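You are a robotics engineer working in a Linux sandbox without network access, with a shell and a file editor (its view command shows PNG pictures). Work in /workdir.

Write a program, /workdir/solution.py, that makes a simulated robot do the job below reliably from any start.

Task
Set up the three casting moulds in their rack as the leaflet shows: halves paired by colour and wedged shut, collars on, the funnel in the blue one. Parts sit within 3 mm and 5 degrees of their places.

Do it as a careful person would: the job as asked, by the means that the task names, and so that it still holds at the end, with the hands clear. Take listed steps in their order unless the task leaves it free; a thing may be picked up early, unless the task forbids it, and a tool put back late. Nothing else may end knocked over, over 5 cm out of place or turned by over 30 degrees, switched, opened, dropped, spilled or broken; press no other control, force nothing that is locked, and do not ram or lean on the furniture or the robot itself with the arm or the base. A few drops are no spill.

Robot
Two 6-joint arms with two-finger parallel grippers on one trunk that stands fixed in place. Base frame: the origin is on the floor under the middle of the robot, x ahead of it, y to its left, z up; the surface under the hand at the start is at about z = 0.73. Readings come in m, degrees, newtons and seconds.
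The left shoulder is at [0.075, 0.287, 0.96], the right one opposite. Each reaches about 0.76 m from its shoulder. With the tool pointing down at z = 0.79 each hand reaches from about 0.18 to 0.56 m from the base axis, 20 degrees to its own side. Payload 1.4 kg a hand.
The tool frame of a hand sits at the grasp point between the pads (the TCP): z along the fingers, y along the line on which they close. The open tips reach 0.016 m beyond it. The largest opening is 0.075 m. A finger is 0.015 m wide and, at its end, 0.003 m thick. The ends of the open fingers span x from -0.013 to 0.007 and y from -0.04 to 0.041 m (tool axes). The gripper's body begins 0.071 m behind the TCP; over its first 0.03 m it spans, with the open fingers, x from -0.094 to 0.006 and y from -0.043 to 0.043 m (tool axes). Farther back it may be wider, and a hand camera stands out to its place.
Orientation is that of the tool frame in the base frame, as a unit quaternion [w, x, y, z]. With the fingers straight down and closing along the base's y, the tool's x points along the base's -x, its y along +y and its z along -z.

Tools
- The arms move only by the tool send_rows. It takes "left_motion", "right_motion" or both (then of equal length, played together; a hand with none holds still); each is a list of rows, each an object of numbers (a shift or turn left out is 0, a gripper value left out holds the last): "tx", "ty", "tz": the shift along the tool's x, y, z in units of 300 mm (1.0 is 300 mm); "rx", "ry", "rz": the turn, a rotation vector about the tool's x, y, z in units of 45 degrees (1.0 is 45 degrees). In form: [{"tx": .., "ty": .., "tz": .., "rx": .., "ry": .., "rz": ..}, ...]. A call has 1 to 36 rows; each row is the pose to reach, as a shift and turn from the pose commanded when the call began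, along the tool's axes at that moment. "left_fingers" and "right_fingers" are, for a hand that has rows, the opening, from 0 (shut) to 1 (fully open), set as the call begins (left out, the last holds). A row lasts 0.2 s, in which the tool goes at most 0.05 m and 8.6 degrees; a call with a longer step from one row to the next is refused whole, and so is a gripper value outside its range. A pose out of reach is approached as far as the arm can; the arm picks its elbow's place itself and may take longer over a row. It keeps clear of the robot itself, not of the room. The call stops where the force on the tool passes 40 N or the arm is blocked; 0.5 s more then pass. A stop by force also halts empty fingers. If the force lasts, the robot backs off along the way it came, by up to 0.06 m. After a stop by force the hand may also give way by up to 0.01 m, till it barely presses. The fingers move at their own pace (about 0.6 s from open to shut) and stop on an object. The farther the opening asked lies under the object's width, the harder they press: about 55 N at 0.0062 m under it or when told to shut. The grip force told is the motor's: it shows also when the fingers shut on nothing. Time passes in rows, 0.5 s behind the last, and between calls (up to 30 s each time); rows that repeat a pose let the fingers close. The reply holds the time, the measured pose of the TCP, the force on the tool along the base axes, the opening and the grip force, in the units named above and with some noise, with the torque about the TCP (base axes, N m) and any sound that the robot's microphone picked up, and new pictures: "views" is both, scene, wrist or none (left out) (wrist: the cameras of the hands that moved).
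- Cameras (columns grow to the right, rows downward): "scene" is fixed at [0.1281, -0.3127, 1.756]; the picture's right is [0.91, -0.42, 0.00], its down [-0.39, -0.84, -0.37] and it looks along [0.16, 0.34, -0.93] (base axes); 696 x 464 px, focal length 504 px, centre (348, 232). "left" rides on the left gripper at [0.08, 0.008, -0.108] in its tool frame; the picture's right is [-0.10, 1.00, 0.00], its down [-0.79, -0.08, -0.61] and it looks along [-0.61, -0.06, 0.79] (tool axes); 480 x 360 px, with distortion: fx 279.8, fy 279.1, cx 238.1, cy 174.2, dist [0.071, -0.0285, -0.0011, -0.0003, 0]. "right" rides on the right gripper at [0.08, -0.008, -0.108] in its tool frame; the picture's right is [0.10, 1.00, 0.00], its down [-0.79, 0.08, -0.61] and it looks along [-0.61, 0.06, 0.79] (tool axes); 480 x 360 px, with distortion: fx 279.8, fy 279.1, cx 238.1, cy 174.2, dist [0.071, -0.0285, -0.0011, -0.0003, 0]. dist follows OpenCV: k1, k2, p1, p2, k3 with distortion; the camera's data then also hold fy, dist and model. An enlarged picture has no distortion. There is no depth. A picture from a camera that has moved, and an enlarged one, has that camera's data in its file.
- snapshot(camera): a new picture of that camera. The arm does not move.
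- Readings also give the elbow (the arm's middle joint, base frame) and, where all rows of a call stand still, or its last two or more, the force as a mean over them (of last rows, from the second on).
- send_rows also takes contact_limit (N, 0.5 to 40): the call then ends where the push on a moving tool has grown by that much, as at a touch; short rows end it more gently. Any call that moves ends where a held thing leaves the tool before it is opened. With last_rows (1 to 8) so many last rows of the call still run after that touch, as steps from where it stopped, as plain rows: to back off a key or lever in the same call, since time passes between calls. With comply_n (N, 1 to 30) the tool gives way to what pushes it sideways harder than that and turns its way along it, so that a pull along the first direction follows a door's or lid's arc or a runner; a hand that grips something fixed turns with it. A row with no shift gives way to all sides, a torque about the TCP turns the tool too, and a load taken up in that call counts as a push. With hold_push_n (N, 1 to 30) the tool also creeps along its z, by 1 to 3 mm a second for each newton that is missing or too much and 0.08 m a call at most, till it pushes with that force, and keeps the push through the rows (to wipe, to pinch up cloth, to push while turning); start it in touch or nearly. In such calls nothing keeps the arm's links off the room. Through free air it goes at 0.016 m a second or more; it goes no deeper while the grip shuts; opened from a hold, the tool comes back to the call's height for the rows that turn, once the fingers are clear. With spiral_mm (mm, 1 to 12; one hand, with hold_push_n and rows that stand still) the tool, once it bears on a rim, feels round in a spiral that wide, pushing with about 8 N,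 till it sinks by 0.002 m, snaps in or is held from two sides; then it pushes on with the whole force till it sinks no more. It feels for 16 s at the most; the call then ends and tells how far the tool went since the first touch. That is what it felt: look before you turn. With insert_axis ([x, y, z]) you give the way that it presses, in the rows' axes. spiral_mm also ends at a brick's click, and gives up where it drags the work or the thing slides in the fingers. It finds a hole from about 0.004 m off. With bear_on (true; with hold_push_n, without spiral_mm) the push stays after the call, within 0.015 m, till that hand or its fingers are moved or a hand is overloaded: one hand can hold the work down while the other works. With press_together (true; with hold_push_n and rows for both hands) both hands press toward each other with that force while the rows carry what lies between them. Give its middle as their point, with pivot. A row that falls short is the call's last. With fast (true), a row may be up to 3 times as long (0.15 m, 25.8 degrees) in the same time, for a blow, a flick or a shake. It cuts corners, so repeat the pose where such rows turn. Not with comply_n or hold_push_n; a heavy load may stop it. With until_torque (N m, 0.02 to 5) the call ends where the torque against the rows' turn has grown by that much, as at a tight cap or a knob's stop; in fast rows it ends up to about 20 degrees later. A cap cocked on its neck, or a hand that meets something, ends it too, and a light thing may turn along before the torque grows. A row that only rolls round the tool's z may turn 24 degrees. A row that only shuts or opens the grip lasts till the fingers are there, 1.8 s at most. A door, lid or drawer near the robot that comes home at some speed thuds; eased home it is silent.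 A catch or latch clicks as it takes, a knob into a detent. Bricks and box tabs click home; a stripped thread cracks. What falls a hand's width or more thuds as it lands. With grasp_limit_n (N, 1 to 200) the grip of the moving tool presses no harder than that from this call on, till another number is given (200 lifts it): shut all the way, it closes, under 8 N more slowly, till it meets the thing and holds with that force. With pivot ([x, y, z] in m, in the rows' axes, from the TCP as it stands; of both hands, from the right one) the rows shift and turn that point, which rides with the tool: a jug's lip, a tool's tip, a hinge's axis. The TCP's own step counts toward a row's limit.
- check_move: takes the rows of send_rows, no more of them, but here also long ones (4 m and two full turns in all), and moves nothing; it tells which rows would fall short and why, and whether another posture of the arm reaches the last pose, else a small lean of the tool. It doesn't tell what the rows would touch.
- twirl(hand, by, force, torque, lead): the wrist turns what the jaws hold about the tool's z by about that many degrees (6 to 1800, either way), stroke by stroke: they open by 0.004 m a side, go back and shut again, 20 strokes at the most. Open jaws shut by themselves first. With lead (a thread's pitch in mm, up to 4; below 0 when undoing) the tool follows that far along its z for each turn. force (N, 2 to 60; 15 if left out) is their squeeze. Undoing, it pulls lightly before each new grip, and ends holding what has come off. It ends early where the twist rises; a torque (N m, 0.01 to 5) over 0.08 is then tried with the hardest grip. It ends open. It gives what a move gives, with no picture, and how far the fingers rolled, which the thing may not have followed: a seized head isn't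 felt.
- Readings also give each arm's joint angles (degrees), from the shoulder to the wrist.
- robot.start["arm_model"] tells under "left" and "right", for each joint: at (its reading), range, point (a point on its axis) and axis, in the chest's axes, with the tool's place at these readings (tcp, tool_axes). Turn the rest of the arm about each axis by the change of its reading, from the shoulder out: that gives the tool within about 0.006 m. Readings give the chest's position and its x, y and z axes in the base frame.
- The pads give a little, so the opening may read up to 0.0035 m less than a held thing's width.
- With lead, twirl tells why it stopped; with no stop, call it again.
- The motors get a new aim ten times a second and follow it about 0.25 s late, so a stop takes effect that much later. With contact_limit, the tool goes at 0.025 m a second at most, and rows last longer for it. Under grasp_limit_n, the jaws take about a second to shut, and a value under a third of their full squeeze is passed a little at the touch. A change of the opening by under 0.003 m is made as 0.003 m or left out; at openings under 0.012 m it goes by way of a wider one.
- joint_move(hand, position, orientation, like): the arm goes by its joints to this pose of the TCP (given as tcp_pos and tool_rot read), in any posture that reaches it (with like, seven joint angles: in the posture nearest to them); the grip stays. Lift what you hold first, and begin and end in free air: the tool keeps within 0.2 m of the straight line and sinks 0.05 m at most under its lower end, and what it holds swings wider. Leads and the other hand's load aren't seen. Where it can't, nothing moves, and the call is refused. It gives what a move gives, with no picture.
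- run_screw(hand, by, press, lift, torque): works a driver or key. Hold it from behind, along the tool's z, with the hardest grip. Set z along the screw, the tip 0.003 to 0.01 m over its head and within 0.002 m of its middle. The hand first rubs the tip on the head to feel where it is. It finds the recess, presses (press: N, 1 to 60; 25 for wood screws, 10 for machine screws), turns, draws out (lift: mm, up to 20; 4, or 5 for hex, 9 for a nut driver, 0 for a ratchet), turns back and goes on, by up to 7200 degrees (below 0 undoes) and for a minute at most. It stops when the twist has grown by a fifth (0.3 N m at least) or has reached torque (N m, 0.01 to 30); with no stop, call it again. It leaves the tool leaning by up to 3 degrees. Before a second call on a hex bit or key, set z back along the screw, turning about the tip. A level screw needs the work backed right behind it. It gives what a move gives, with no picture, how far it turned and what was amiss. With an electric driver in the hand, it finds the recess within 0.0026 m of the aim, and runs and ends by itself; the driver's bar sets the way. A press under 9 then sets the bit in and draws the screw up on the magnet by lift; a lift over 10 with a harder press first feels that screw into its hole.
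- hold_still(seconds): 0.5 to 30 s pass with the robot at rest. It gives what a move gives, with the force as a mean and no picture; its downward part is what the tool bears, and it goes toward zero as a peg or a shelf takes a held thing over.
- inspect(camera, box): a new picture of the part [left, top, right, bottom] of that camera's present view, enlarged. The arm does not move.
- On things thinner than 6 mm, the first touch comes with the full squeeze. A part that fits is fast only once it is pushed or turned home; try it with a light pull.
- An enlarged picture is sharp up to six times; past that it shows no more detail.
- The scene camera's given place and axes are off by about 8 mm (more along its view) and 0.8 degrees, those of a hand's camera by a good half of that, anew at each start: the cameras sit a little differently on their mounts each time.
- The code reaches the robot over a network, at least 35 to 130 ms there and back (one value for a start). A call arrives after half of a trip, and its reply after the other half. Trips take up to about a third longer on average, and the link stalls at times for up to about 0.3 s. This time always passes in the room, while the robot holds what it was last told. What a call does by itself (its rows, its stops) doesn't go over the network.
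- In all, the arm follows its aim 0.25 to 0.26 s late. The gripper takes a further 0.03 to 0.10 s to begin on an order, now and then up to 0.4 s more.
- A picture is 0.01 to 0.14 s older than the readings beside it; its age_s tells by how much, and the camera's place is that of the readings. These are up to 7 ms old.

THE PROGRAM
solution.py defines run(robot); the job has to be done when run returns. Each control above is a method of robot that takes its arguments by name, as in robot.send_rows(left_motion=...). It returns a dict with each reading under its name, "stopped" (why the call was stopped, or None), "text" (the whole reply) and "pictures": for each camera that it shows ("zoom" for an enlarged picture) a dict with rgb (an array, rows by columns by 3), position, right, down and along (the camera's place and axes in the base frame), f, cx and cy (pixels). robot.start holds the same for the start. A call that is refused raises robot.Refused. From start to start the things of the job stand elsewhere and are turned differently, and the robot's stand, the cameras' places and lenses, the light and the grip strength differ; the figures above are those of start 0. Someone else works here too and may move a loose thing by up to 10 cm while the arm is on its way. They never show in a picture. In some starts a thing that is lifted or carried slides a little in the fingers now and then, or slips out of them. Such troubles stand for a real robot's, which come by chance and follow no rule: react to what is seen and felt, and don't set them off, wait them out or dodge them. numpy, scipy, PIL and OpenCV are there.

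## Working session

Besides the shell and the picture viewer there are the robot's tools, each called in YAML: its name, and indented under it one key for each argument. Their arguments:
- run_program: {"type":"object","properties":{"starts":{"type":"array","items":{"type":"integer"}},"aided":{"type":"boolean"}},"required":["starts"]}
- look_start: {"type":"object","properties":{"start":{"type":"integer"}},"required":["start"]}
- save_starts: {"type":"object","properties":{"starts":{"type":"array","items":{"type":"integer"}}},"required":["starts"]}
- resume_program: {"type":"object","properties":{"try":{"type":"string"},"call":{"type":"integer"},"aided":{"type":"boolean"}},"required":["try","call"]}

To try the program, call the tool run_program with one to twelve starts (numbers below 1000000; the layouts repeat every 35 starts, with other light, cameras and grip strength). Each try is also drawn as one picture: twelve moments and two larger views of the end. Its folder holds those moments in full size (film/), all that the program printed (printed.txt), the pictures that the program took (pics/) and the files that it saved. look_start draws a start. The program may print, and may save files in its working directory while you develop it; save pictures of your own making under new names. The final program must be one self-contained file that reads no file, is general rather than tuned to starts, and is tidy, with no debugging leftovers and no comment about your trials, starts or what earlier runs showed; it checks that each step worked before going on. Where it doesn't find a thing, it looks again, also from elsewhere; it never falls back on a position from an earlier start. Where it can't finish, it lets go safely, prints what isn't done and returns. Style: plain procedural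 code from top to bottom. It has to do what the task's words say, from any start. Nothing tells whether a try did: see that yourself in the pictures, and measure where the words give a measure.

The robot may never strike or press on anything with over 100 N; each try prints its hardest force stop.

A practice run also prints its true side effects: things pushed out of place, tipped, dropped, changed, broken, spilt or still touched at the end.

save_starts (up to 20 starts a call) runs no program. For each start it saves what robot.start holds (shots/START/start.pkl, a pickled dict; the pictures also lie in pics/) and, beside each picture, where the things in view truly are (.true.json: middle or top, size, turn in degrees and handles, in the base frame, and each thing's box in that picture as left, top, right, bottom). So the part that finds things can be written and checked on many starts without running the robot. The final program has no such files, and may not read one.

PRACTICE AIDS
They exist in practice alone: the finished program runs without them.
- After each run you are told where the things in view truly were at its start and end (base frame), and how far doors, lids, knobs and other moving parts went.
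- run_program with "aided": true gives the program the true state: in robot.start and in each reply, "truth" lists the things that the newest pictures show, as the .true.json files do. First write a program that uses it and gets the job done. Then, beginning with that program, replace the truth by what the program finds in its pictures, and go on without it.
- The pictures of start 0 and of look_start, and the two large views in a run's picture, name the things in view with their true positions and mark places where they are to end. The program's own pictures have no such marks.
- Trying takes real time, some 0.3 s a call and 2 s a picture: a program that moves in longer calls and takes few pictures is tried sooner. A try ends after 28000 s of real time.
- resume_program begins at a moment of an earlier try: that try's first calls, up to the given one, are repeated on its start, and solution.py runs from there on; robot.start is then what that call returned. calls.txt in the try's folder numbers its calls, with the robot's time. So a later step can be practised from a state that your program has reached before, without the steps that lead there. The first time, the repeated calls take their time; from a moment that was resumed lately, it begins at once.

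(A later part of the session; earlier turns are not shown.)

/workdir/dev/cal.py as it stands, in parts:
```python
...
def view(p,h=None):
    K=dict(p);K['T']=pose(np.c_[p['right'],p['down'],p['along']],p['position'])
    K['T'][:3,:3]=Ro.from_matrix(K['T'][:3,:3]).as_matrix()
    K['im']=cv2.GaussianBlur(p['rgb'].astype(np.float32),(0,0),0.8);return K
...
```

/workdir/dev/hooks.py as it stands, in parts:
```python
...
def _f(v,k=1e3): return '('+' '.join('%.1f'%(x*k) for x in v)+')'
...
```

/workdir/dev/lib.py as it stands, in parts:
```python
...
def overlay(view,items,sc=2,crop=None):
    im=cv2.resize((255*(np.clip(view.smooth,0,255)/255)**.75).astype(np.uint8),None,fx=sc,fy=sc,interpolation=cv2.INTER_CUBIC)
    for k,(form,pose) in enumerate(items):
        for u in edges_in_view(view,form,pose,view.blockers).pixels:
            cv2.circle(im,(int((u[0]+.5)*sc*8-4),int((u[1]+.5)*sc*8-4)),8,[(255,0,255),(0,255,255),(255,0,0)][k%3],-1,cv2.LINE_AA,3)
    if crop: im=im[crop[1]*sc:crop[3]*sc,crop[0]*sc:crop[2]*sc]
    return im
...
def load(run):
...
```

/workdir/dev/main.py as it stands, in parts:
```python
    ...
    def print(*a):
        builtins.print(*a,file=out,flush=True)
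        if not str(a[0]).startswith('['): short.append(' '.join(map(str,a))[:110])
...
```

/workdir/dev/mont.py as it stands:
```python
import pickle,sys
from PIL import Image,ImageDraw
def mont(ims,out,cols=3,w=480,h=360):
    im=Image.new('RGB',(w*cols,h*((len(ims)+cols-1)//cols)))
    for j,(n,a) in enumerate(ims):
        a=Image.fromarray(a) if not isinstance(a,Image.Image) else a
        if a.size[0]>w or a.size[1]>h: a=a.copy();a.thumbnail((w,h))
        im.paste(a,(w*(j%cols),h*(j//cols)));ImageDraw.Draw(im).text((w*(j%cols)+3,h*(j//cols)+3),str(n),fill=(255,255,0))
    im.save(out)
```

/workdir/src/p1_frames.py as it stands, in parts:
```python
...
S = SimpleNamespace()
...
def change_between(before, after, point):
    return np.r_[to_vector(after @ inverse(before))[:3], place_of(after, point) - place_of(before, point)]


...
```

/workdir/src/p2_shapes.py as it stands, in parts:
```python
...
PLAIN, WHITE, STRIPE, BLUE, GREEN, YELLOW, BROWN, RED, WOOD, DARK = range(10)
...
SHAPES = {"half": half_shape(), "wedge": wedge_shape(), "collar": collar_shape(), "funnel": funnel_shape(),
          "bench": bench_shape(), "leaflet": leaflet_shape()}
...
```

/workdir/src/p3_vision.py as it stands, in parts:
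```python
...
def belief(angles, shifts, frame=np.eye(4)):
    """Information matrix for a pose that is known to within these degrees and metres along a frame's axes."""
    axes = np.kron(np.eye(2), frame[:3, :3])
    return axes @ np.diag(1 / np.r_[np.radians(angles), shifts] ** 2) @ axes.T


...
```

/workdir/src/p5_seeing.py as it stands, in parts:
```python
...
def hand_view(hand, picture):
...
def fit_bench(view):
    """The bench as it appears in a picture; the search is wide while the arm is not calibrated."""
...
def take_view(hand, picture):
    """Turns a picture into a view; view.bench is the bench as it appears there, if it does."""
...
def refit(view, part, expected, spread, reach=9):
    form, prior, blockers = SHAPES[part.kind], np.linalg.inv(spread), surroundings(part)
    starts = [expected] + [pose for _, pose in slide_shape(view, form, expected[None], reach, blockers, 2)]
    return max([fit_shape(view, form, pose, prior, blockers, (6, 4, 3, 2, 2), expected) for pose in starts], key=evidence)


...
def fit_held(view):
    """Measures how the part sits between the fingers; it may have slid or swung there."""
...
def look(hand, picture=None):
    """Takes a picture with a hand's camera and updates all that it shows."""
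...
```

```bash
cd /workdir; sed -n '/wedge blue/,$p' runs/015_start2/dbg.txt | cut -c1-150 | grep -v ' pick \|pressed [48] \|grip' | head -90; echo; grep -v '^\[' runs/015_start0/dbg.txt | cut -c1-200 | uniq -c | head -30; grep -n '!!' runs/015_start0/dbg.txt | head
```

```text
[218 v76] wedge blue left final cost 2.2 from (-154.7 76.4 1.2) w40 tilt 0>0
[234 v81]   lined 1.7deg (0.9 -1.4 -0.1) res (-0.8 0.9 -2.1) held 0.74 n72 bench
[236 v82]   lined 1.0deg (0.6 -1.4 0.5) res (0.2 0.1 -0.9) held 0.75 n72 bench
[238 v83]   lined 0.7deg (1.2 1.1 0.8) res (-0.7 -0.8 -0.5) held 0.75 n72 bench
[240 v84]   lowered 1.1deg (0.2 1.7 1.1) res (0.1 -0.0 1.4) F [1.2, -0.3, 3.2] held 0.85
[242 v85]   lowered 1.8deg (0.0 1.1 1.4) res (-0.3 -0.2 0.3) F [3.9, -1.8, -0.5] held 0.86
[244 v86]   lowered 2.3deg (0.4 1.1 1.4) res (-0.0 -0.8 -0.2) F [2.7, -2.7, 0.1] held 0.87
[246 v87]   lowered 2.3deg (0.9 0.8 1.4) res (-0.3 -1.2 -0.0) F [3.2, -3.9, 0.6] held 0.87
[251 v88]   DONE (-0.8 1.1 11.5) (-0.8 -0.6 -0.1) score 0.75 seen TRUE (-1.5 1.0 10.0) 2
[259 v89]   pressed 14 res (-2.2 2.6 -0.2) F [-1.6, -0.3, 9.5]
[260 v89]   pressed 20 res (-2.1 2.3 0.4) F [-0.1, -0.8, 15.1]
[265 v90]   DONE (-1.5 0.1 0.2) (-1.2 0.9 -0.4) score 0.81 seen TRUE (-0.5 1.0 1.0) 1
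[265 v90] wedge green left final cost 2.7 from (-154.8 -0.7 1.8) w40 tilt 0>0
[280 v95]   lined 1.7deg (1.8 1.5 -2.6) res (-0.4 0.0 0.8) held 0.67 n72 bench
[282 v96]   lined 0.4deg (-0.8 -0.3 -1.0) res (0.2 -0.0 0.3) held 0.66 n72 bench
[284 v97]   lowered 1.1deg (1.8 0.7 -0.1) res (0.6 -0.2 2.1) F [-4.2, 2.9, 2.0] held 0.68
[293 v100]   DONE (-0.7 -1.4 1.1) (1.5 0.2 -0.0) score 0.79 seen TRUE (-0.5 -1.0 1.0) 2
[301 v101]   pressed 14 res (-2.1 2.2 0.3) F [-1.5, 1.0, 10.9]
[302 v101]   pressed 20 res (-1.8 3.1 -0.5) F [-2.7, 0.8, 15.4]
[309 v103]   DONE (-1.2 -0.9 -2.9) (0.7 0.7 -0.7) score 0.53 seen TRUE (-0.5 0.0 -2.0) 0
[309 v103] wedge yellow right final cost 2.4 from (-154.6 -74.7 3.2) w40 tilt 1>0
[325 v108]   lined 1.4deg (1.8 0.9 -0.6) res (0.2 -0.5 -1.0) held 0.85 n72 bench
[327 v109]   lined 1.2deg (0.5 -0.5 0.2) res (-0.5 1.0 0.3) held 0.96 n72 bench
[329 v110]   lowered 1.0deg (0.8 -0.2 -0.1) res (0.2 0.1 0.9) F [1.0, -0.1, 1.8] held 0.80
[334 v111]   DONE (2.8 -0.2 -0.4) (0.2 -1.1 -0.5) score 0.55 seen TRUE (-1.5 0.0 8.0) 2
[342 v112]   pressed 14 res (0.1 -0.7 3.3) F [-4.3, -0.7, 13.3]
[343 v112]   pressed 20 res (0.2 -0.9 2.9) F [-4.7, 1.4, 18.8]
[350 v114]   DONE (-0.7 0.8 0.7) (0.6 1.0 0.3) score 0.77 seen TRUE (-0.5 0.0 0.0) 0
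[350 v114] collar blue left final cost 1.5 from (-107.6 266.5 1.4) w39 tilt 24>24
[366 v119]   lined 0.6deg (0.9 0.1 0.4) res (-0.5 -0.6 0.3) held 0.84 n62 bench
[368 v120]   lined 0.3deg (0.2 0.6 -0.3) res (-0.8 -1.0 -0.1) held 0.86 n62 bench
[370 v121]   lowered 0.8deg (-0.3 0.5 -2.2) res (0.3 -0.1 3.2) F [-0.2, -0.9, 3.6] held 0.91
[375 v122]   DONE (-0.5 0.8 0.3) (-0.0 -0.3 0.0) score 0.92 seen TRUE (-0.5 1.0 -0.0) 0
[375 v122] collar green left final cost 1.4 from (-124.4 144.7 1.1) w39 tilt 11>12
[390 v127]   lined 0.9deg (-1.6 -2.0 0.7) res (-0.3 -0.2 -0.4) held 0.83 n76 bench
[392 v128]   lined 0.1deg (-0.3 0.1 0.7) res (0.2 -0.1 -0.4) held 0.81 n75 bench
[394 v129]   lowered 0.4deg (-0.2 -0.3 -0.8) res (-0.5 0.7 0.7) F [0.4, -0.6, 1.6] held 0.79
[399 v130]   DONE (-1.1 0.4 -0.2) (-0.7 1.3 0.0) score 0.95 seen TRUE (-0.5 0.0 -0.0) 0
[399 v130] collar yellow right final cost 1.5 from (-76.6 -229.8 -0.1) w39 tilt 24>24
[415 v135]   lined 0.6deg (-0.9 -0.0 -0.1) res (0.4 -0.1 1.1) held 0.94 n63 bench
[417 v136]   lined 0.4deg (-0.9 0.7 0.6) res (0.9 -0.1 -1.0) held 0.94 n63 bench
[419 v137]   lined 0.3deg (-2.0 -0.2 0.1) res (1.4 0.0 -0.1) held 0.92 n63 bench
[421 v138]   lined 0.2deg (-0.5 -0.0 0.0) res (1.1 0.5 -0.1) held 0.93 n63 bench
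[423 v139]   lowered 0.3deg (-0.4 -0.2 -1.2) res (-0.0 0.2 2.7) F [1.0, 0.1, 3.4] held 0.96
[428 v140]   DONE (-0.3 0.6 -0.1) (-0.1 -0.1 0.0) score 0.92 seen TRUE (0.5 1.0 -0.0) 0
[428 v140] funnel blue right final cost 0.9 from (-120.1 -367.0 1.5) w56 tilt 36>36
[443 v145]   lined 0.2deg (1.2 0.5 -0.8) res (-0.4 -0.0 0.7) held 0.73 n178 NOBENCH
[445 v146]   lined 0.1deg (-0.7 0.4 -0.7) res (0.5 0.4 0.7) held 0.72 n179 NOBENCH
[447 v147]   lowered 0.2deg (0.3 0.4 -1.0) res (0.7 0.5 1.9) F [0.2, 0.4, 1.5] held 0.71
[452 v148]   DONE (3.4 0.3 1.2) (0.1 0.4 -0.0) score 0.74 seen TRUE (1.5 1.0 -0.0) 0
[454 v149]   DONE (3.5 0.6 1.1) (0.1 0.5 -0.0) score 0.75 seen TRUE (1.5 1.0 -0.0) 0
funnel of the blue mould: not in its place
[454 v149] funnel blue left final cost 0.2 from (9.7 100.7 104.1) w56 tilt 11>12
[470 v154]   lined 0.2deg (-0.2 -1.0 -0.8) res (0.2 -0.0 0.3) held 0.73 n122 bench
[472 v155]   lined 0.2deg (-0.1 0.6 0.5) res (0.2 -0.5 0.1) held 0.73 n122 bench
[474 v156]   lowered 0.6deg (0.7 -0.1 -2.5) res (0.2 -0.2 2.4) F [1.0, -0.1, 3.7] held 0.73
[479 v157]   DONE (0.9 -0.0 1.0) (0.2 0.3 -0.0) score 0.84 seen TRUE (0.5 0.0 -0.0) 0
[485 v160]   DONE (-0.3 0.6 1.3) (-0.3 0.1 0.1) score 0.83 seen TRUE (-0.5 1.0 1.0) 0
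[485 v160]   DONE (-0.5 0.2 1.0) (0.6 -0.0 -0.0) score 0.81 seen TRUE (-0.5 0.0 0.0) 0
[485 v160]   DONE (-1.9 0.6 1.7) (0.3 0.1 -7.7) score 0.59 seen TRUE (-0.5 0.0 0.0) 0
[487 v161]   DONE (-2.1 3.1 3.1) (0.9 0.0 -6.0) score 0.52 seen TRUE (-0.5 0.0 0.0) 0
wedge of the yellow mould: off its place, and left as it is
[487 v161]   DONE (0.7 0.3 0.3) (-0.2 -0.3 0.0) score 0.53 UNSEEN TRUE (0.5 1.0 -0.0) 0
[487 v161]   DONE (-0.3 -1.2 -0.2) (-0.5 -0.0 -0.0) score 0.86 UNSEEN TRUE (-0.5 0.0 -0.0) 0
[487 v161]   DONE (-0.1 -1.0 -0.2) (-0.6 0.2 0.0) score 0.80 seen TRUE (0.5 1.0 -0.0) 0
[487 v161]   DONE (0.5 0.1 0.3) (0.1 -0.0 -0.0) score 0.93 UNSEEN TRUE (0.5 0.0 -0.0) 0
All three moulds are set up.
cpu 116 views 161

      1   !! 78 stopped in row 7 (right hand): the held thing left the tool; the commanded pose is now the measured one ['stopped in row 7 (right hand): the held thing left the tool; the commanded pose is now
      1 back half of the green mould: the right arm stopped short (stopped in row 7 (right hand): the held thing left the tool; the commanded pose is now the measured one)
      1 front half of the blue mould: not in its place
      1 front half of the green mould: the half does not go into its seat
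      1 no clear way for the left arm
      1 front half of the green mould: not in its place
      1 wedge of the blue mould: not in its place
      1 wedge of the green mould: the left arm does not reach there
      3 no free place for the wedge
      1 the left arm cannot follow a straight line here
     12 no clear way for the left arm
      1 back half of the green mould: not in its place
     72 no clear way for the left arm
      1 back half of the green mould: no half found
     72 no clear way for the left arm
      1 back half of the green mould: no half found
     72 no clear way for the left arm
      1 back half of the green mould: no half found
     72 no clear way for the left arm
      1 back half of the green mould: no half found
     72 no clear way for the left arm
      1 back half of the green mould: no half found
     72 no clear way for the left arm
      1 back half of the green mould: no half found
     72 no clear way for the left arm
      1 back half of the green mould: no half found
     72 no clear way for the left arm
      1 back half of the green mould: no half found
     72 no clear way for the left arm
      1 back half of the green mould: no half found
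15:  !! 78 stopped in row 7 (right hand): the held thing left the tool; the commanded pose is now the measured one ['stopped in row 7 (right hand): the held thing left the tool; the commanded pose is now the measured one']
```

View /workdir/runs/015_start0/film.png

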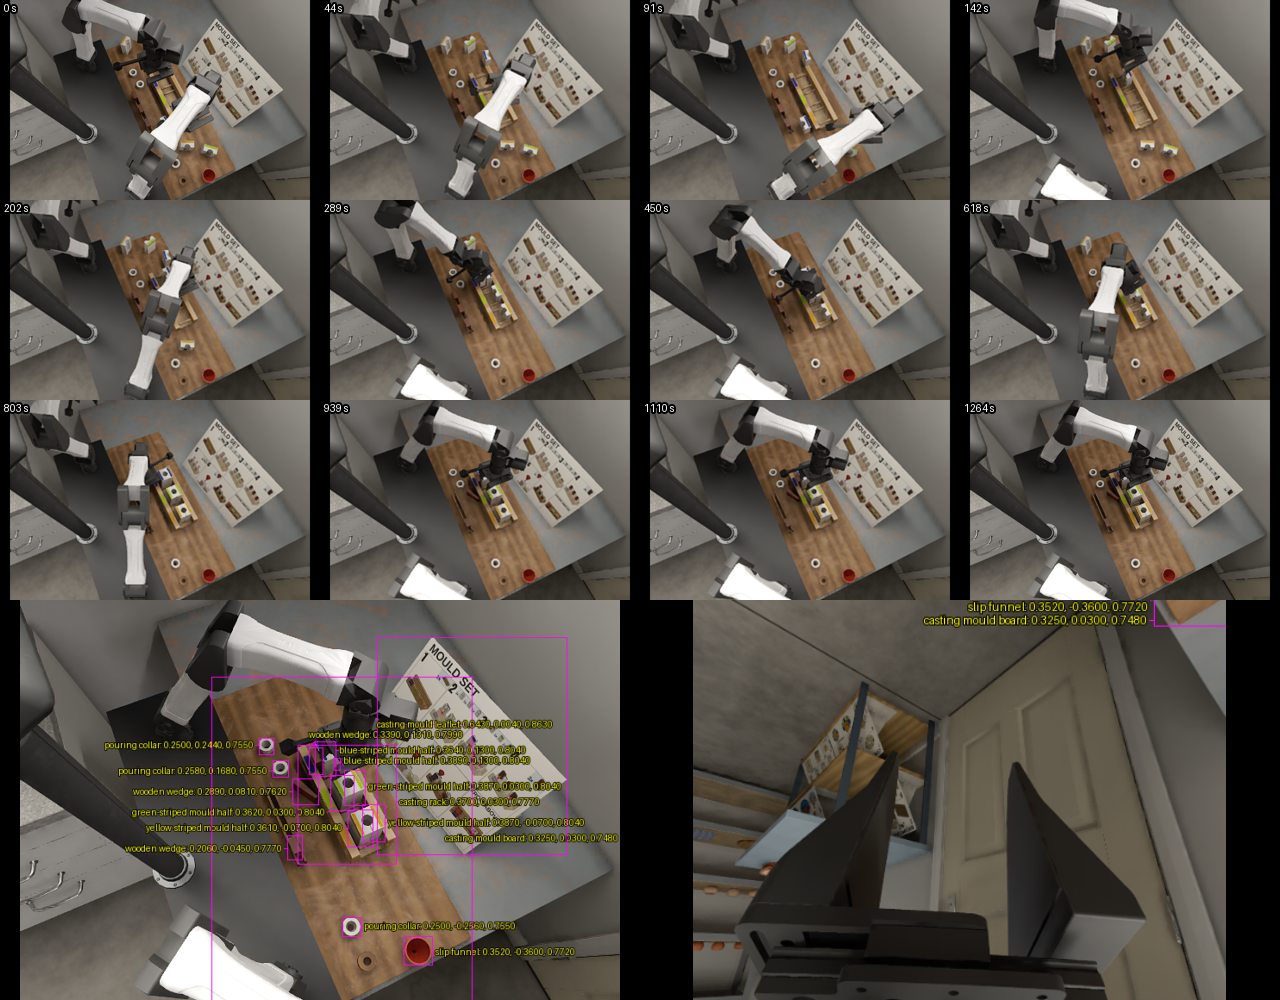

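```bash
cd /workdir && cat runs/015_start0/dbg.txt | cut -c1-140 | grep -v ' pick \|pressed [48] \|grip\|pushed' | uniq | sed -n '/front half blue/,/no free place/p' | head -120
```

```text
[140 v49] front half blue left final cost 1.0 from (67.4 204.6 -0.4) w58 tilt 36>36
[156 v54]   lined 1.6deg (3.3 -6.9 2.2) res (-0.7 3.8 -2.8) held 0.70 n118 bench
[158 v55]   lined 1.1deg (1.6 -5.0 3.4) res (-0.4 4.8 -3.0) held 0.70 n118 bench
[160 v56]   lined 1.3deg (2.7 -5.4 3.9) res (-2.1 3.9 -4.4) held 0.71 n118 bench
[162 v57]   lined 0.8deg (2.6 -4.0 4.2) res (-0.9 4.7 -4.0) held 0.71 n118 bench
[164 v58]   lined 1.3deg (2.3 -4.4 3.4) res (-1.3 2.9 -3.1) held 0.71 n118 bench
[166 v59]   lined 1.2deg (2.7 -3.9 3.5) res (-0.5 4.6 -3.4) held 0.71 n118 bench
[168 v60]   lowered 1.9deg (6.3 -0.4 -4.9) res (2.3 -2.6 2.8) F [0.5, -1.7, 1.5] held 0.69
[175 v61]   DONE (-5.3 0.2 1.2) (0.8 1.5 -1.5) score 0.69 seen TRUE (-6.0 0.1 -0.5) 0
[177 v62]   DONE (-6.1 -0.7 2.0) (-1.1 -0.4 -2.9) score 0.76 seen TRUE (-6.0 0.1 -0.5) 0
front half of the blue mould: not in its place
[177 v62] front half blue right final cost 1.5 from (-13.4 98.4 22.0) w58 tilt 24>24
[193 v67]   lined 1.3deg (2.1 0.1 -0.2) res (-1.5 -1.5 -0.1) held 0.90 n66 bench
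[195 v68]   lined 1.1deg (3.2 0.0 0.1) res (-2.0 -0.2 -0.7) held 0.91 n66 bench
[197 v69]   lined 0.9deg (2.7 -0.2 -0.5) res (-1.4 0.0 0.9) held 0.90 n66 bench
[199 v70]   lined 1.0deg (2.3 0.4 -1.0) res (-1.4 -0.5 0.7) held 0.91 n66 bench
[201 v71]   lined 0.8deg (3.0 -0.1 0.1) res (-1.6 -0.4 0.7) held 0.90 n66 bench
[203 v72]   lined 0.9deg (3.1 -0.3 -0.2) res (-1.9 -0.3 -0.1) held 0.91 n66 bench
[205 v73]   lowered 1.2deg (9.3 0.3 -2.2) res (-1.1 -0.6 0.7) F [-0.8, -4.5, 0.9] held 0.90
[212 v74]   DONE (-0.5 0.2 0.6) (-0.2 -0.4 0.1) score 0.79 seen TRUE (-1.0 0.0 -0.5) 0
[212 v74] front half green left VIA (-30.0 230.0 0.0) cost 4.0 from (23.0 324.1 0.4) w58 tilt 0>0
[228 v79]   lined 0.8deg (-0.9 -5.1 1.3) res (1.2 4.1 -1.4) held 0.81 n152 NOBENCH
[230 v80]   lined 0.6deg (-1.1 -4.4 1.2) res (1.6 3.7 -1.2) held 0.82 n152 NOBENCH
[232 v81]   lowered 0.8deg (-1.5 -6.5 -1.3) res (0.6 1.9 2.2) F [0.8, -0.8, 3.7] held 0.80
[237 v82] front half green left final cost 1.0 from (-29.9 238.8 1.2) w58 tilt 36>36
[252 v87]   lined 1.2deg (2.6 -3.9 3.6) res (-0.8 3.2 -3.6) held 0.72 n123 NOBENCH
[254 v88]   lined 1.1deg (2.5 -4.0 3.7) res (-1.0 3.4 -3.7) held 0.72 n123 NOBENCH
[256 v89]   lined 1.1deg (2.8 -4.1 3.8) res (-1.3 3.5 -3.7) held 0.72 n123 NOBENCH
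[258 v90]   lined 1.3deg (3.3 -4.5 4.0) res (-1.6 3.9 -3.9) held 0.72 n123 NOBENCH
[260 v91]   lined 0.9deg (1.5 -4.1 3.7) res (-0.3 3.7 -3.7) held 0.72 n123 NOBENCH
[262 v92]   lined 1.0deg (2.2 -5.1 3.1) res (-0.8 4.4 -3.0) held 0.72 n124 NOBENCH
[264 v93]   lowered 1.1deg (6.1 -5.4 -12.7) res (1.2 0.3 10.7) F [-2.5, 0.2, 9.8] held 0.73
[267 v94]   lined 0.7deg (-0.1 -4.6 3.0) res (1.0 4.2 -3.0) held 0.71 n125 NOBENCH
[269 v95]   lined 0.9deg (1.2 -4.5 4.2) res (0.1 4.2 -4.1) held 0.70 n124 NOBENCH
[271 v96]   lined 1.4deg (2.4 -6.2 4.1) res (-0.7 5.2 -4.0) held 0.71 n123 NOBENCH
[273 v97]   lined 1.2deg (2.2 -4.2 2.6) res (-0.5 3.8 -2.5) held 0.71 n125 NOBENCH
[275 v98]   lined 0.9deg (1.5 -5.0 3.3) res (-0.1 4.5 -3.3) held 0.72 n125 NOBENCH
[277 v99]   lined 1.2deg (2.0 -5.6 3.5) res (-0.5 4.8 -3.4) held 0.71 n124 NOBENCH
[279 v100]   lowered 1.4deg (5.6 -5.5 -12.6) res (1.4 -0.3 10.6) F [-2.0, -0.6, 8.8] held 0.74
[282 v101]   lined 1.1deg (1.3 -5.5 3.1) res (0.0 4.7 -3.1) held 0.71 n125 NOBENCH
[284 v102]   lined 0.8deg (0.5 -4.6 2.8) res (0.5 4.1 -2.7) held 0.71 n125 NOBENCH
[286 v103]   lined 0.9deg (0.8 -4.1 2.9) res (0.4 3.5 -2.9) held 0.73 n125 NOBENCH
[288 v104]   lined 0.8deg (1.3 -4.2 2.8) res (-0.2 3.8 -2.8) held 0.72 n125 NOBENCH
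[290 v105]   lined 0.9deg (1.5 -4.2 2.6) res (-0.2 3.8 -2.5) held 0.72 n125 NOBENCH
[292 v106]   lined 1.1deg (2.0 -4.7 3.6) res (-0.6 4.0 -3.6) held 0.72 n123 NOBENCH
[294 v107]   lowered 1.3deg (6.7 -5.1 -12.7) res (0.4 0.1 10.7) F [-3.0, -0.1, 9.1] held 0.76
[297 v108]   lined 1.0deg (0.5 -5.5 2.8) res (0.8 4.9 -2.8) held 0.72 n125 NOBENCH
[299 v109]   lined 1.0deg (1.1 -3.7 3.1) res (0.3 3.7 -3.1) held 0.74 n125 NOBENCH
[301 v110]   lined 1.0deg (1.5 -5.6 4.5) res (-0.2 5.0 -4.4) held 0.74 n123 NOBENCH
[303 v111]   lined 1.1deg (1.4 -5.6 3.4) res (-0.1 4.9 -3.4) held 0.73 n125 NOBENCH
[305 v112]   lined 1.3deg (2.2 -5.4 3.8) res (-0.6 4.6 -3.7) held 0.72 n123 NOBENCH
[307 v113]   lined 1.1deg (1.7 -5.2 3.3) res (-0.3 4.5 -3.3) held 0.74 n124 NOBENCH
[309 v114]   lowered 1.3deg (5.9 -4.9 -12.6) res (0.8 -0.5 10.6) F [-3.5, -0.5, 7.4] held 0.75
[312 v115]   lined 1.0deg (0.7 -5.6 3.8) res (0.5 4.9 -3.8) held 0.72 n125 NOBENCH
[314 v116]   lined 0.9deg (1.1 -5.1 2.9) res (0.1 4.8 -2.9) held 0.72 n125 NOBENCH
[316 v117]   lined 0.9deg (0.8 -6.0 3.8) res (0.3 5.3 -3.8) held 0.71 n125 NOBENCH
[318 v118]   lined 1.1deg (1.4 -5.3 3.3) res (-0.0 4.4 -3.3) held 0.73 n125 NOBENCH
[320 v119]   lined 1.0deg (1.1 -4.7 3.3) res (0.2 4.2 -3.2) held 0.72 n125 NOBENCH
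[322 v120]   lined 0.9deg (0.9 -4.1 2.9) res (0.4 3.8 -2.8) held 0.72 n126 NOBENCH
[324 v121]   lowered 1.1deg (5.6 -4.6 -12.8) res (0.5 0.2 10.8) F [-3.5, 0.0, 8.0] held 0.73
front half of the green mould: the half does not go into its seat
no clear way for the left arm
[335 v123]   lined 0.9deg (2.4 -3.1 2.9) res (-1.1 2.7 -3.0) held 0.73 n133 NOBENCH
[337 v124]   lowered 0.9deg (1.5 -4.8 -2.2) res (0.9 1.6 3.1) F [-4.8, 0.2, 9.7] held 0.73
[342 v125]   DONE (1.0 1.8 0.6) (0.3 -0.8 -0.9) score 0.52 seen TRUE (-1.0 0.0 -0.5) 0
[344 v126]   DONE (-0.2 -0.4 0.3) (-0.5 0.0 -0.1) score 0.72 seen TRUE (0.0 0.0 -0.5) 0
[348 v128]   DONE (-0.5 -1.3 0.9) (-0.8 -0.9 0.8) score 0.51 seen TRUE (-1.0 0.0 -0.5) 0
[348 v128]   DONE (0.6 1.4 0.8) (0.3 -0.1 0.1) score 0.65 UNSEEN TRUE (-1.0 0.0 -0.5) 0
[348 v128] front half green left final cost 1.4 from (-33.6 234.1 1.1) w58 tilt 34>36
[363 v133]   lined 1.3deg (1.0 -5.7 3.1) res (-0.5 3.5 -2.4) held 0.76 n119 bench
[365 v134]   lined 0.3deg (0.6 -2.3 1.6) res (0.7 3.9 -2.1) held 0.74 n119 bench
[367 v135]   lined 1.1deg (0.5 -4.1 2.5) res (-0.5 2.2 -2.3) held 0.75 n119 bench
[369 v136]   lined 0.9deg (1.2 -3.0 3.5) res (1.0 4.0 -3.1) held 0.75 n119 bench
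[371 v137]   lined 1.0deg (0.9 -4.9 3.2) res (-1.1 3.1 -3.5) held 0.75 n117 bench
[373 v138]   lined 1.0deg (1.8 -3.6 3.7) res (0.9 4.5 -3.5) held 0.75 n117 bench
[375 v139]   lowered 0.6deg (5.4 -1.2 -1.5) res (0.9 -1.2 -0.5) F [-0.6, -0.7, 1.8] held 0.82
[382 v140]   DONE (-2.8 0.4 1.0) (-0.1 3.4 -2.3) score 0.73 seen TRUE (-2.0 0.1 -0.5) 0
[384 v141]   DONE (-2.6 -0.2 0.9) (-0.3 1.9 -3.5) score 0.51 seen TRUE (-2.0 0.1 -0.5) 0
front half of the green mould: not in its place
[384 v141] front half green right final cost 1.5 from (-11.5 -0.4 20.9) w58 tilt 34>36
[400 v146]   lined 1.4deg (3.7 2.8 3.8) res (-2.9 -2.5 -2.8) held 0.80 n117 bench
[402 v147]   lined 0.6deg (1.2 2.1 0.1) res (-1.3 -1.5 -1.1) held 0.78 n119 bench
[404 v148]   lined 0.5deg (2.2 0.5 0.6) res (-1.9 -1.0 -0.4) held 0.76 n119 bench
[406 v149]   lined 0.7deg (2.6 0.5 -0.2) res (-2.2 -0.7 0.2) held 0.76 n120 bench
[408 v150]   lined 0.9deg (4.2 3.6 3.3) res (-3.0 -2.5 -2.3) held 0.80 n117 bench
[410 v151]   lined 0.5deg (2.8 0.2 -1.4) res (-2.3 -1.0 0.6) held 0.78 n119 bench
[412 v152]   lowered 0.6deg (7.7 0.0 -3.1) res (-0.1 0.4 1.9) F [0.6, -0.5, 1.3] held 0.79
[419 v153]   DONE (-0.4 -0.3 1.1) (0.2 -0.2 1.3) score 0.66 seen TRUE (-1.0 -0.0 -0.5) 0
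[419 v153] front half yellow left final cost 1.1 from (-91.7 372.4 2.2) w58 tilt 35>36
[435 v158]   lined 0.7deg (0.1 -5.3 2.9) res (-1.0 3.1 -3.0) held 0.59 n120 bench
[437 v159]   lined 0.8deg (1.0 -1.8 2.1) res (0.3 2.4 -2.0) held 0.58 n120 bench
[439 v160]   lined 1.3deg (2.5 -4.4 3.9) res (-1.0 3.6 -3.7) held 0.56 n120 bench
[441 v161]   lined 0.9deg (0.9 -2.2 1.3) res (-0.1 2.5 -1.5) held 0.59 n121 bench
[443 v162]   lined 0.8deg (1.7 -2.6 2.9) res (0.2 3.0 -2.4) held 0.56 n119 bench
[445 v163]   lined 1.0deg (2.7 -1.2 1.1) res (-0.4 2.1 -1.0) held 0.60 n122 NOBENCH
[447 v164]   lowered 1.0deg (5.9 -1.0 -2.1) res (1.6 0.0 0.3) F [0.6, -1.3, 2.5] held 0.54
[454 v165]   DONE (-2.7 -0.2 0.4) (0.5 3.4 -0.6) score 0.63 seen TRUE (-2.0 0.0 -0.5) 0
[454 v165] wedge blue left final cost 2.2 from (-154.1 1.3 1.4) w40 tilt 0>0
[469 v170]   lined 1.4deg (-2.0 -4.7 0.2) res (1.7 3.7 -2.0) held 0.75 n73 bench
[471 v171]   lined 0.4deg (-1.4 -4.6 2.1) res (1.1 3.2 -2.5) held 0.74 n72 bench
[473 v172]   lined 0.5deg (-0.1 -3.4 1.8) res (1.3 4.0 -1.6) held 0.77 n72 bench
[475 v173]   lined 1.3deg (0.2 -6.3 2.9) res (0.2 4.1 -2.9) held 0.75 n73 bench
[477 v174]   lined 0.5deg (-1.0 -2.9 1.9) res (1.0 3.0 -2.2) held 0.78 n73 bench
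[479 v175]   lined 0.3deg (-0.0 -2.7 3.4) res (1.5 4.0 -3.5) held 0.71 n72 bench
[481 v176]   lowered 0.4deg (1.7 -5.9 -1.8) res (0.1 2.7 -1.2) F [-0.6, -0.6, 0.7] held 0.68
[483 v177]   lowered 0.7deg (3.4 -5.5 -3.4) res (-0.9 5.4 0.1) F [-3.9, 2.8, 0.1] held 0.70
[485 v178]   lowered 1.2deg (3.6 -5.4 -3.8) res (-2.5 5.2 0.1) F [-4.5, 3.0, 1.5] held 0.74
[487 v179]   lowered 1.8deg (3.6 -6.2 -4.4) res (-2.9 5.3 0.5) F [-4.7, 2.0, 1.7] held 0.68
[489 v180]   lowered 3.0deg (3.6 -6.9 -4.0) res (-3.1 6.2 1.0) F [-4.2, 1.9, 1.5] held 0.71
[494 v181]   DONE (0.1 -0.2 6.4) (-0.1 0.0 1.0) score 0.98 seen TRUE (-1.5 4.0 10.0) 7
[502 v182]   pressed 14 res (0.8 6.8 -0.0) F [-1.4, 0.0, 8.2]
[503 v182]   pressed 20 res (0.5 8.4 -0.4) F [2.4, -2.5, 11.7]
[508 v183]   DONE (-3.4 4.5 1.0) (1.8 2.9 0.9) score 0.92 seen TRUE (-0.5 7.0 2.0) 3
[510 v184]   DONE (-2.8 4.2 -0.4) (1.0 1.6 0.8) score 0.59 seen TRUE (-0.5 7.0 2.0) 3
wedge of the blue mould: not in its place
[510 v184] wedge blue right final cost 5.0 from (-25.3 104.9 22.4) w40 tilt 10>12
[526 v189]   lined 1.4deg (1.8 -0.0 -1.9) res (-0.6 -0.1 1.2) held 0.82 n61 bench
[528 v190]   lined 0.9deg (0.1 2.0 -0.3) res (-0.5 -1.1 -0.6) held 0.82 n58 bench
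[530 v191]   lined 0.8deg (1.3 0.0 -0.2) res (-0.4 -0.7 0.1) held 0.79 n61 bench
[532 v192]   lowered 2.0deg (2.9 -0.8 0.8) res (0.3 0.7 1.9) F [-0.6, -0.8, 0.7] held 0.82
```

```bash
cd /workdir && cat runs/015_start0/dbg.txt | cut -c1-140 | grep -v ' pick \|pressed [48] \|grip\|pushed' | uniq | sed -n '/^\[532/,/no half found/p' | head -30; cat > tmp/j2.py <<'EOF'
import pickle,sys,numpy as np
np.set_printoptions(precision=2,suppress=True,linewidth=200)
for run in sys.argv[1:]:
    R=pickle.load(open(f'/workdir/runs/{run}/res.pkl','rb'))
    idx=[i for i,r in enumerate(R) if r[0]=='settle']
    J=np.array([R[i][2] for i in idx]);E=np.array([R[i][1][3:] for i in idx])*1e3
    pairs=[(a,b) for a,b in zip(range(len(idx)),range(1,len(idx))) if idx[b]==idx[a]+1]
    A=J[[a for a,b in pairs]];B=J[[b for a,b in pairs]]
    print(run,len(J),'mean',J.mean(0),'rms',np.sqrt((J**2).mean(0)),'lag1',(A*B).sum(0)/(A*A).sum(0),'xyz',E.mean(0),np.sqrt((E**2).mean(0)))
EOF
python tmp/j2.py 015_start2 014_start0 014_start2 015_start0
```

```text
[532 v192]   lowered 2.0deg (2.9 -0.8 0.8) res (0.3 0.7 1.9) F [-0.6, -0.8, 0.7] held 0.82
[537 v193]   DONE (-0.9 1.0 -0.6) (-0.5 -0.4 -0.4) score 0.90 seen TRUE (0.5 1.0 0.0) 2
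[546 v194]   pressed 14 res (1.3 5.4 2.0) F [-4.4, -0.2, 16.0]
[547 v194]   pressed 20 res (1.2 5.7 1.4) F [-3.6, -2.5, 15.9]
[558 v198]   DONE (-1.0 -0.2 -3.0) (-1.8 0.0 0.4) score 0.73 seen TRUE (0.5 1.0 -2.0) 2
[558 v198] wedge green left final cost 2.8 from (-154.0 75.9 2.3) w40 tilt 1>0
[573 v203]   lined 28.0deg (-24.0 -3.0 -42.8) res (-5.9 4.3 29.0) held 0.88 n26 bench
wedge of the green mould: the left arm does not reach there
no free place for the wedge
the left arm cannot follow a straight line here
no clear way for the left arm
back half of the green mould: not in its place
no clear way for the left arm
back half of the green mould: no half found
015_start2 43 mean [ 0.03  0.01 -0.01  0.13 -0.08  0.  ] rms [0.08 0.18 0.21 0.3  0.21 0.12] lag1 [ 0.29  0.19  0.51  0.69  0.9  -0.12] xyz [-0.59 -0.17 -0.2 ] [1.12 0.67 0.95]
014_start0 4 mean [ 0.04 -0.11  0.09 -0.18  0.03  0.07] rms [0.05 0.2  0.16 0.26 0.05 0.12] lag1 [-0.07  0.08  0.44  1.07  0.41  2.52] xyz [ 0.33 -0.17  0.28] [0.74 0.44 0.84]
014_start2 25 mean [ 0.03 -0.03  0.08  0.05 -0.08  0.04] rms [0.09 0.15 0.18 0.2  0.2  0.12] lag1 [0.9  0.35 0.2  0.14 0.67 0.29] xyz [-0.73 -0.21 -0.14] [0.95 0.61 0.84]
015_start0 80 mean [-0.41  0.14  0.08  0.35 -0.4  -0.2 ] rms [0.48 0.46 0.32 0.67 0.55 0.26] lag1 [0.97 0.88 0.55 0.67 0.99 0.83] xyz [-0.41  2.73 -1.86] [1.27 3.48 4.24]
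```

```bash
cd /workdir && sed -n '/^\[558 v198\] wedge/,/no free/p' runs/015_start0/dbg.txt | cut -c1-150; cat > tmp/v1.py <<'EOF'
# usage: v1.py run view1 view2 ...   montage of the views with the state after each look drawn in
exec(open('/workdir/dev/lib.py').read())
def get(run,v):
    st=pickle.load(open(f'runs/{run}/states.pkl','rb'));log=pickle.load(open(f'runs/{run}/log.pkl','rb'))
    h,i,s=st[v-1];S.__dict__.clear();S.__dict__.update(pickle.loads(s));S.last_view={}
    n=sum(1 for l in log[:i+1] if h in l[2]['pictures'])
    files=sorted(glob.glob(f'runs/{run}/pics/*_{h}.png'),key=lambda f:int(os.path.basename(f).split('_')[0]))
    pic=dict(log[i][2]['pictures'][h],rgb=np.array(Image.open(files[n-1]).convert('RGB')))
    return h,pic,log[i][2].get('truth')
if __name__=='__main__' and 'v1' in sys.argv[0]:
    run=sys.argv[1];ims=[]
    for v in map(int,sys.argv[2:]):
        h,pic,truth=get(run,v);view=look(h,pic)
        items=[(SHAPES[p.kind],p.fit.pose if p.seen_in==view.number and p is not S.held else p.pose) for p in S.parts]
        ims.append((f'v{v} {h}',overlay(view,items,1)))
    mont(ims,'tmp/a.png',min(3,len(ims)))
EOF
python tmp/v1.py 015_start0 200 201 202 203
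```

```text
[558 v198] wedge green left final cost 2.8 from (-154.0 75.9 2.3) w40 tilt 1>0
[560 v199]   pick 0.035 seen 0.73 (-0.7 -0.4 0.2) 0.1deg gap 18.7
[562 v200]   pick 0.0 seen 0.75 (-0.3 -0.1 0.1) 0.1deg gap 18.5
[565 v200]   grip 39.5 of 40.0, 27N res (0.4 4.5 -1.8)
[573 v203]   lined 28.0deg (-24.0 -3.0 -42.8) res (-5.9 4.3 29.0) held 0.88 n26 bench
wedge of the green mould: the left arm does not reach there
no free place for the wedge
```

View /workdir/tmp/a.png

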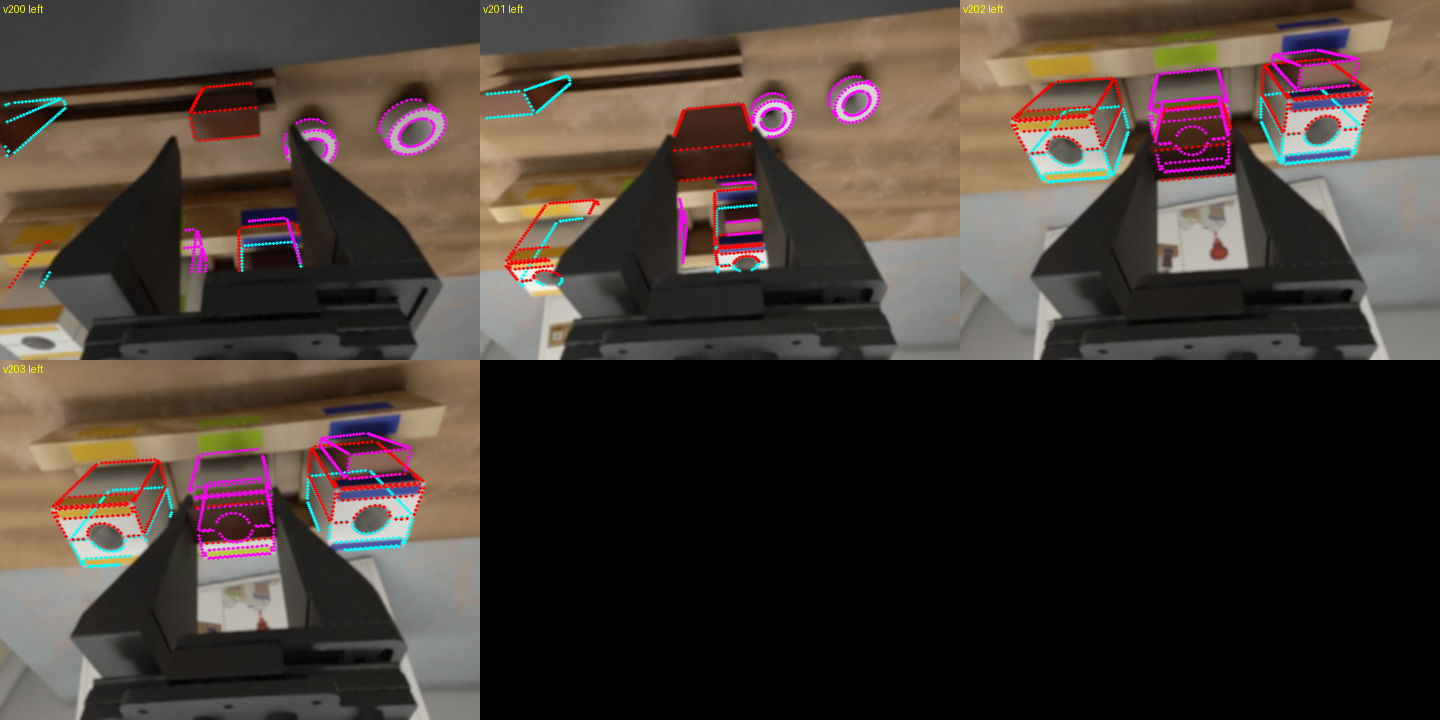

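```bash
cd /workdir && cat > tmp/k2.py <<'EOF'
exec(open('/workdir/dev/lib.py').read())
run=sys.argv[1];log=pickle.load(open(f'runs/{run}/log.pkl','rb'))
for i in range(int(sys.argv[2]),int(sys.argv[3])):
    n,k,m,_=log[i];h=sys.argv[4]
    print(i,n,k,m.get(h+'_tcp_pos'),m.get(h+'_ft_force'),m.get(h+'_opening'),m.get(h+'_grasp_force'),[(t['centre'],t['tilt']) for t in m.get('truth') or [] if sys.argv[5] in t['name']] if m['pictures'] else '')
EOF
python tmp/k2.py 015_start0 562 580 left wedge | cut -c1-230; sed -n '566,572p' runs/015_start0/calls.txt | cut -c1-200
```

```text
562 snapshot {'camera': 'left'} None None None None [([0.206, 0.105, 0.777], 0), ([0.339, 0.131, 0.798], 2), ([0.206, -0.045, 0.777], 0)]
563 send_rows {} [0.2012, 0.111, 0.8159] [-0.7, -0.7, 0.6] 0.056 0.1 
564 send_rows {'left_fingers': 0.0, 'grasp_limit_n': 30} [0.2008, 0.1107, 0.8149] [0.2, 0.0, 2.9] 0.0395 27.2 
565 send_rows {} [0.2008, 0.1107, 0.8149] [-0.2, -0.6, 2.6] 0.0395 27.4 
566 send_rows {} [0.2032, 0.1145, 0.913] [-0.7, 0.6, -2.2] 0.0395 26.7 
567 snapshot {'camera': 'left'} None None None None [([0.207, 0.113, 0.875], 0), ([0.339, 0.131, 0.798], 2), ([0.206, -0.045, 0.777], 0)]
568 send_rows {} [0.3362, 0.0371, 0.9318] [-4.2, 2.4, -2.4] 0.0395 26.4 
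569 snapshot {'camera': 'left'} None None None None [([0.338, 0.034, 0.894], 1), ([0.339, 0.131, 0.798], 2), ([0.206, -0.045, 0.777], 0)]
570 send_rows {} [0.3339, 0.0356, 0.9199] [5.2, -3.4, 3.6] 0.0395 26.8 
571 send_rows {} [0.3315, 0.0354, 0.9174] [1.7, 0.5, 11.8] 0.0395 26.8 
572 send_rows {} [0.3241, 0.0362, 0.9122] [-1.6, 0.5, 12.7] 0.0395 27.1 
573 snapshot {'camera': 'left'} None None None None [([0.332, 0.034, 0.88], 13), ([0.339, 0.131, 0.798], 1), ([0.206, -0.045, 0.777], 0)]
574 hold_still {'seconds': 1.0} [0.3215, 0.0365, 0.9099] [-2.5, 1.3, 13.1] 0.0395 27.0 
575 send_rows {} [0.324, 0.0405, 0.966] [-3.9, 2.1, -1.9] 0.0395 26.5 
576 hold_still {'seconds': 1.0} [0.3241, 0.0404, 0.9661] [-3.2, 2.2, -2.1] 0.0395 26.8 
577 hold_still {'seconds': 1.0} [0.3242, 0.0404, 0.9661] [-2.8, 1.6, -1.6] 0.0395 26.8 
578 hold_still {'seconds': 1.0} [0.3242, 0.0404, 0.9661] [-2.4, 1.5, -2.1] 0.0395 26.6 
579 send_rows {'left_fingers': 0.7133333333333334, 'grasp_limit_n': 200} [0.3244, 0.0402, 0.9673] [-0.5, 0.7, -0.7] 0.0535 0.1 
566 888.4 s send_rows
567 888.5 s snapshot
568 890.9 s send_rows
569 891.0 s snapshot
570 892.3 s send_rows
571 893.7 s send_rows
572 895.3 s send_rows
```

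```bash
cd /workdir && cat > tmp/k3.py <<'EOF'
exec(open('/workdir/tmp/v1.py').read())
run='015_start0';ims=[]
for v in (201,202):
    h,pic,truth=get(run,v);view=take_view(h,pic);part=S.held;form=SHAPES[part.kind];e=part.pose
    fit=refit(view, part, part.pose, np.linalg.inv(belief((1.5, 3, 1.5), (0.003, 0.001, 0.003), view.tool)), 12)
    print(v,fit.score,fit.support,fit.tint,fit.count,_f(change_between(e,fit.pose,form.middle)[3:]),_f(change_between(e,fit.pose,form.middle)[:3],57.3))
    ims.append((v,overlay(view,[(form,fit.pose)],3,(160,70,320,190))))
    view.number=0;fit_held(view);fit=S.heldfit
    print(v,fit.score,fit.support,fit.tint,fit.count,_f(change_between(e,fit.pose,form.middle)[3:]),_f(change_between(e,fit.pose,form.middle)[:3],57.3))
ims.append(('map',np.repeat(cv2.resize((view.colours[BROWN][70:190,160:320]*255).astype(np.uint8),None,fx=3,fy=3)[...,None],3,2)))
print(view.smooth[120,240],view.smooth[165,240],view.smooth[90,240])
mont(ims,'tmp/a.png',3)
EOF
python tmp/k3.py
```

```text
201 0.915358459962692 0.915358459962692 0.97097665 74 (1.4 -0.4 2.5) (-0.7 -0.5 -0.2)
201 0.915358459962692 0.915358459962692 0.97097665 74 (1.4 -0.4 2.5) (-0.7 -0.5 -0.2)
202 0.7183983112688458 0.8997410109454447 0.5484501 74 (0.1 0.1 -0.4) (-0.2 0.3 -0.2)
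202 0.7183983112688458 0.8997410109454447 0.5484501 74 (0.1 0.1 -0.4) (-0.2 0.3 -0.2)
[55.292  28.8386 12.3052] [19.8142  8.7681  5.2861] [84.8059 79.3803 65.4301]
```

View /workdir/tmp/a.png

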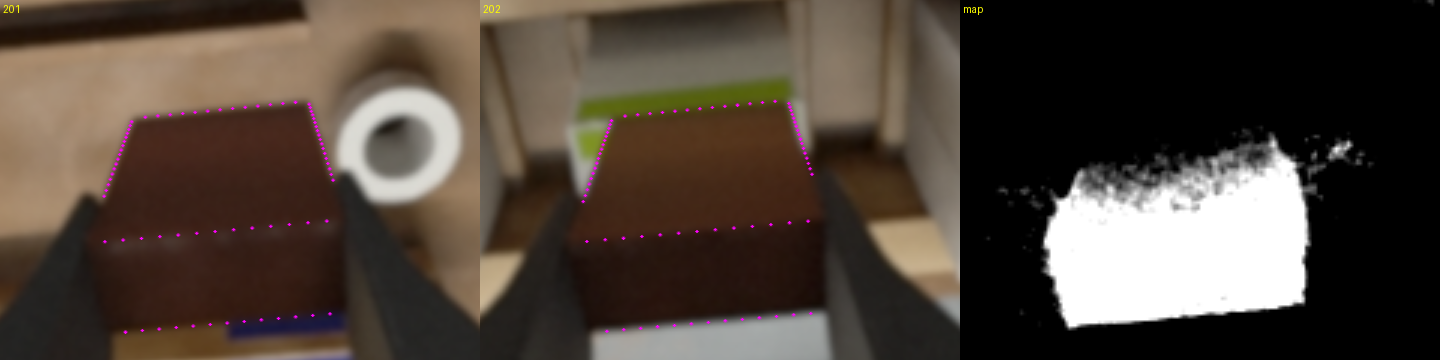

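```bash
cd /workdir && cat > tmp/k4.py <<'EOF'
exec(open('/workdir/tmp/v1.py').read())
ims=[]
for run,v in (('015_start2',145),('015_start2',148),('015_start0',87),('015_start0',163),('014_start2',54),('015_start0',79)):
    h,pic,truth=get(run,v);view=hand_view(h,pic);fit=fit_bench(view)
    print(run,v,'%.2f %.2f %d'%(fit.support,fit.tint,fit.count),_f(change_between(S.bench.pose,fit.pose,(0,0,.1))[3:]) if fit.count else '')
    im=(255*(np.clip(view.smooth,0,255)/255)**.75).astype(np.uint8)
    if fit.count:
        for u in fit.seen.pixels: cv2.circle(im,(int(u[0]+.5),int(u[1]+.5)),1,(255,0,255),-1)
    ims.append((v,im[:240]))
mont(ims,'tmp/a.png',3,480,240)
EOF
python tmp/k4.py
```

```text
015_start2 145 0.00 0.00 0 
015_start2 148 0.00 0.00 0 
015_start0 87 0.00 0.00 0 
015_start0 163 0.00 0.00 0 
014_start2 54 0.00 0.00 0 
015_start0 79 0.00 0.00 0 
```

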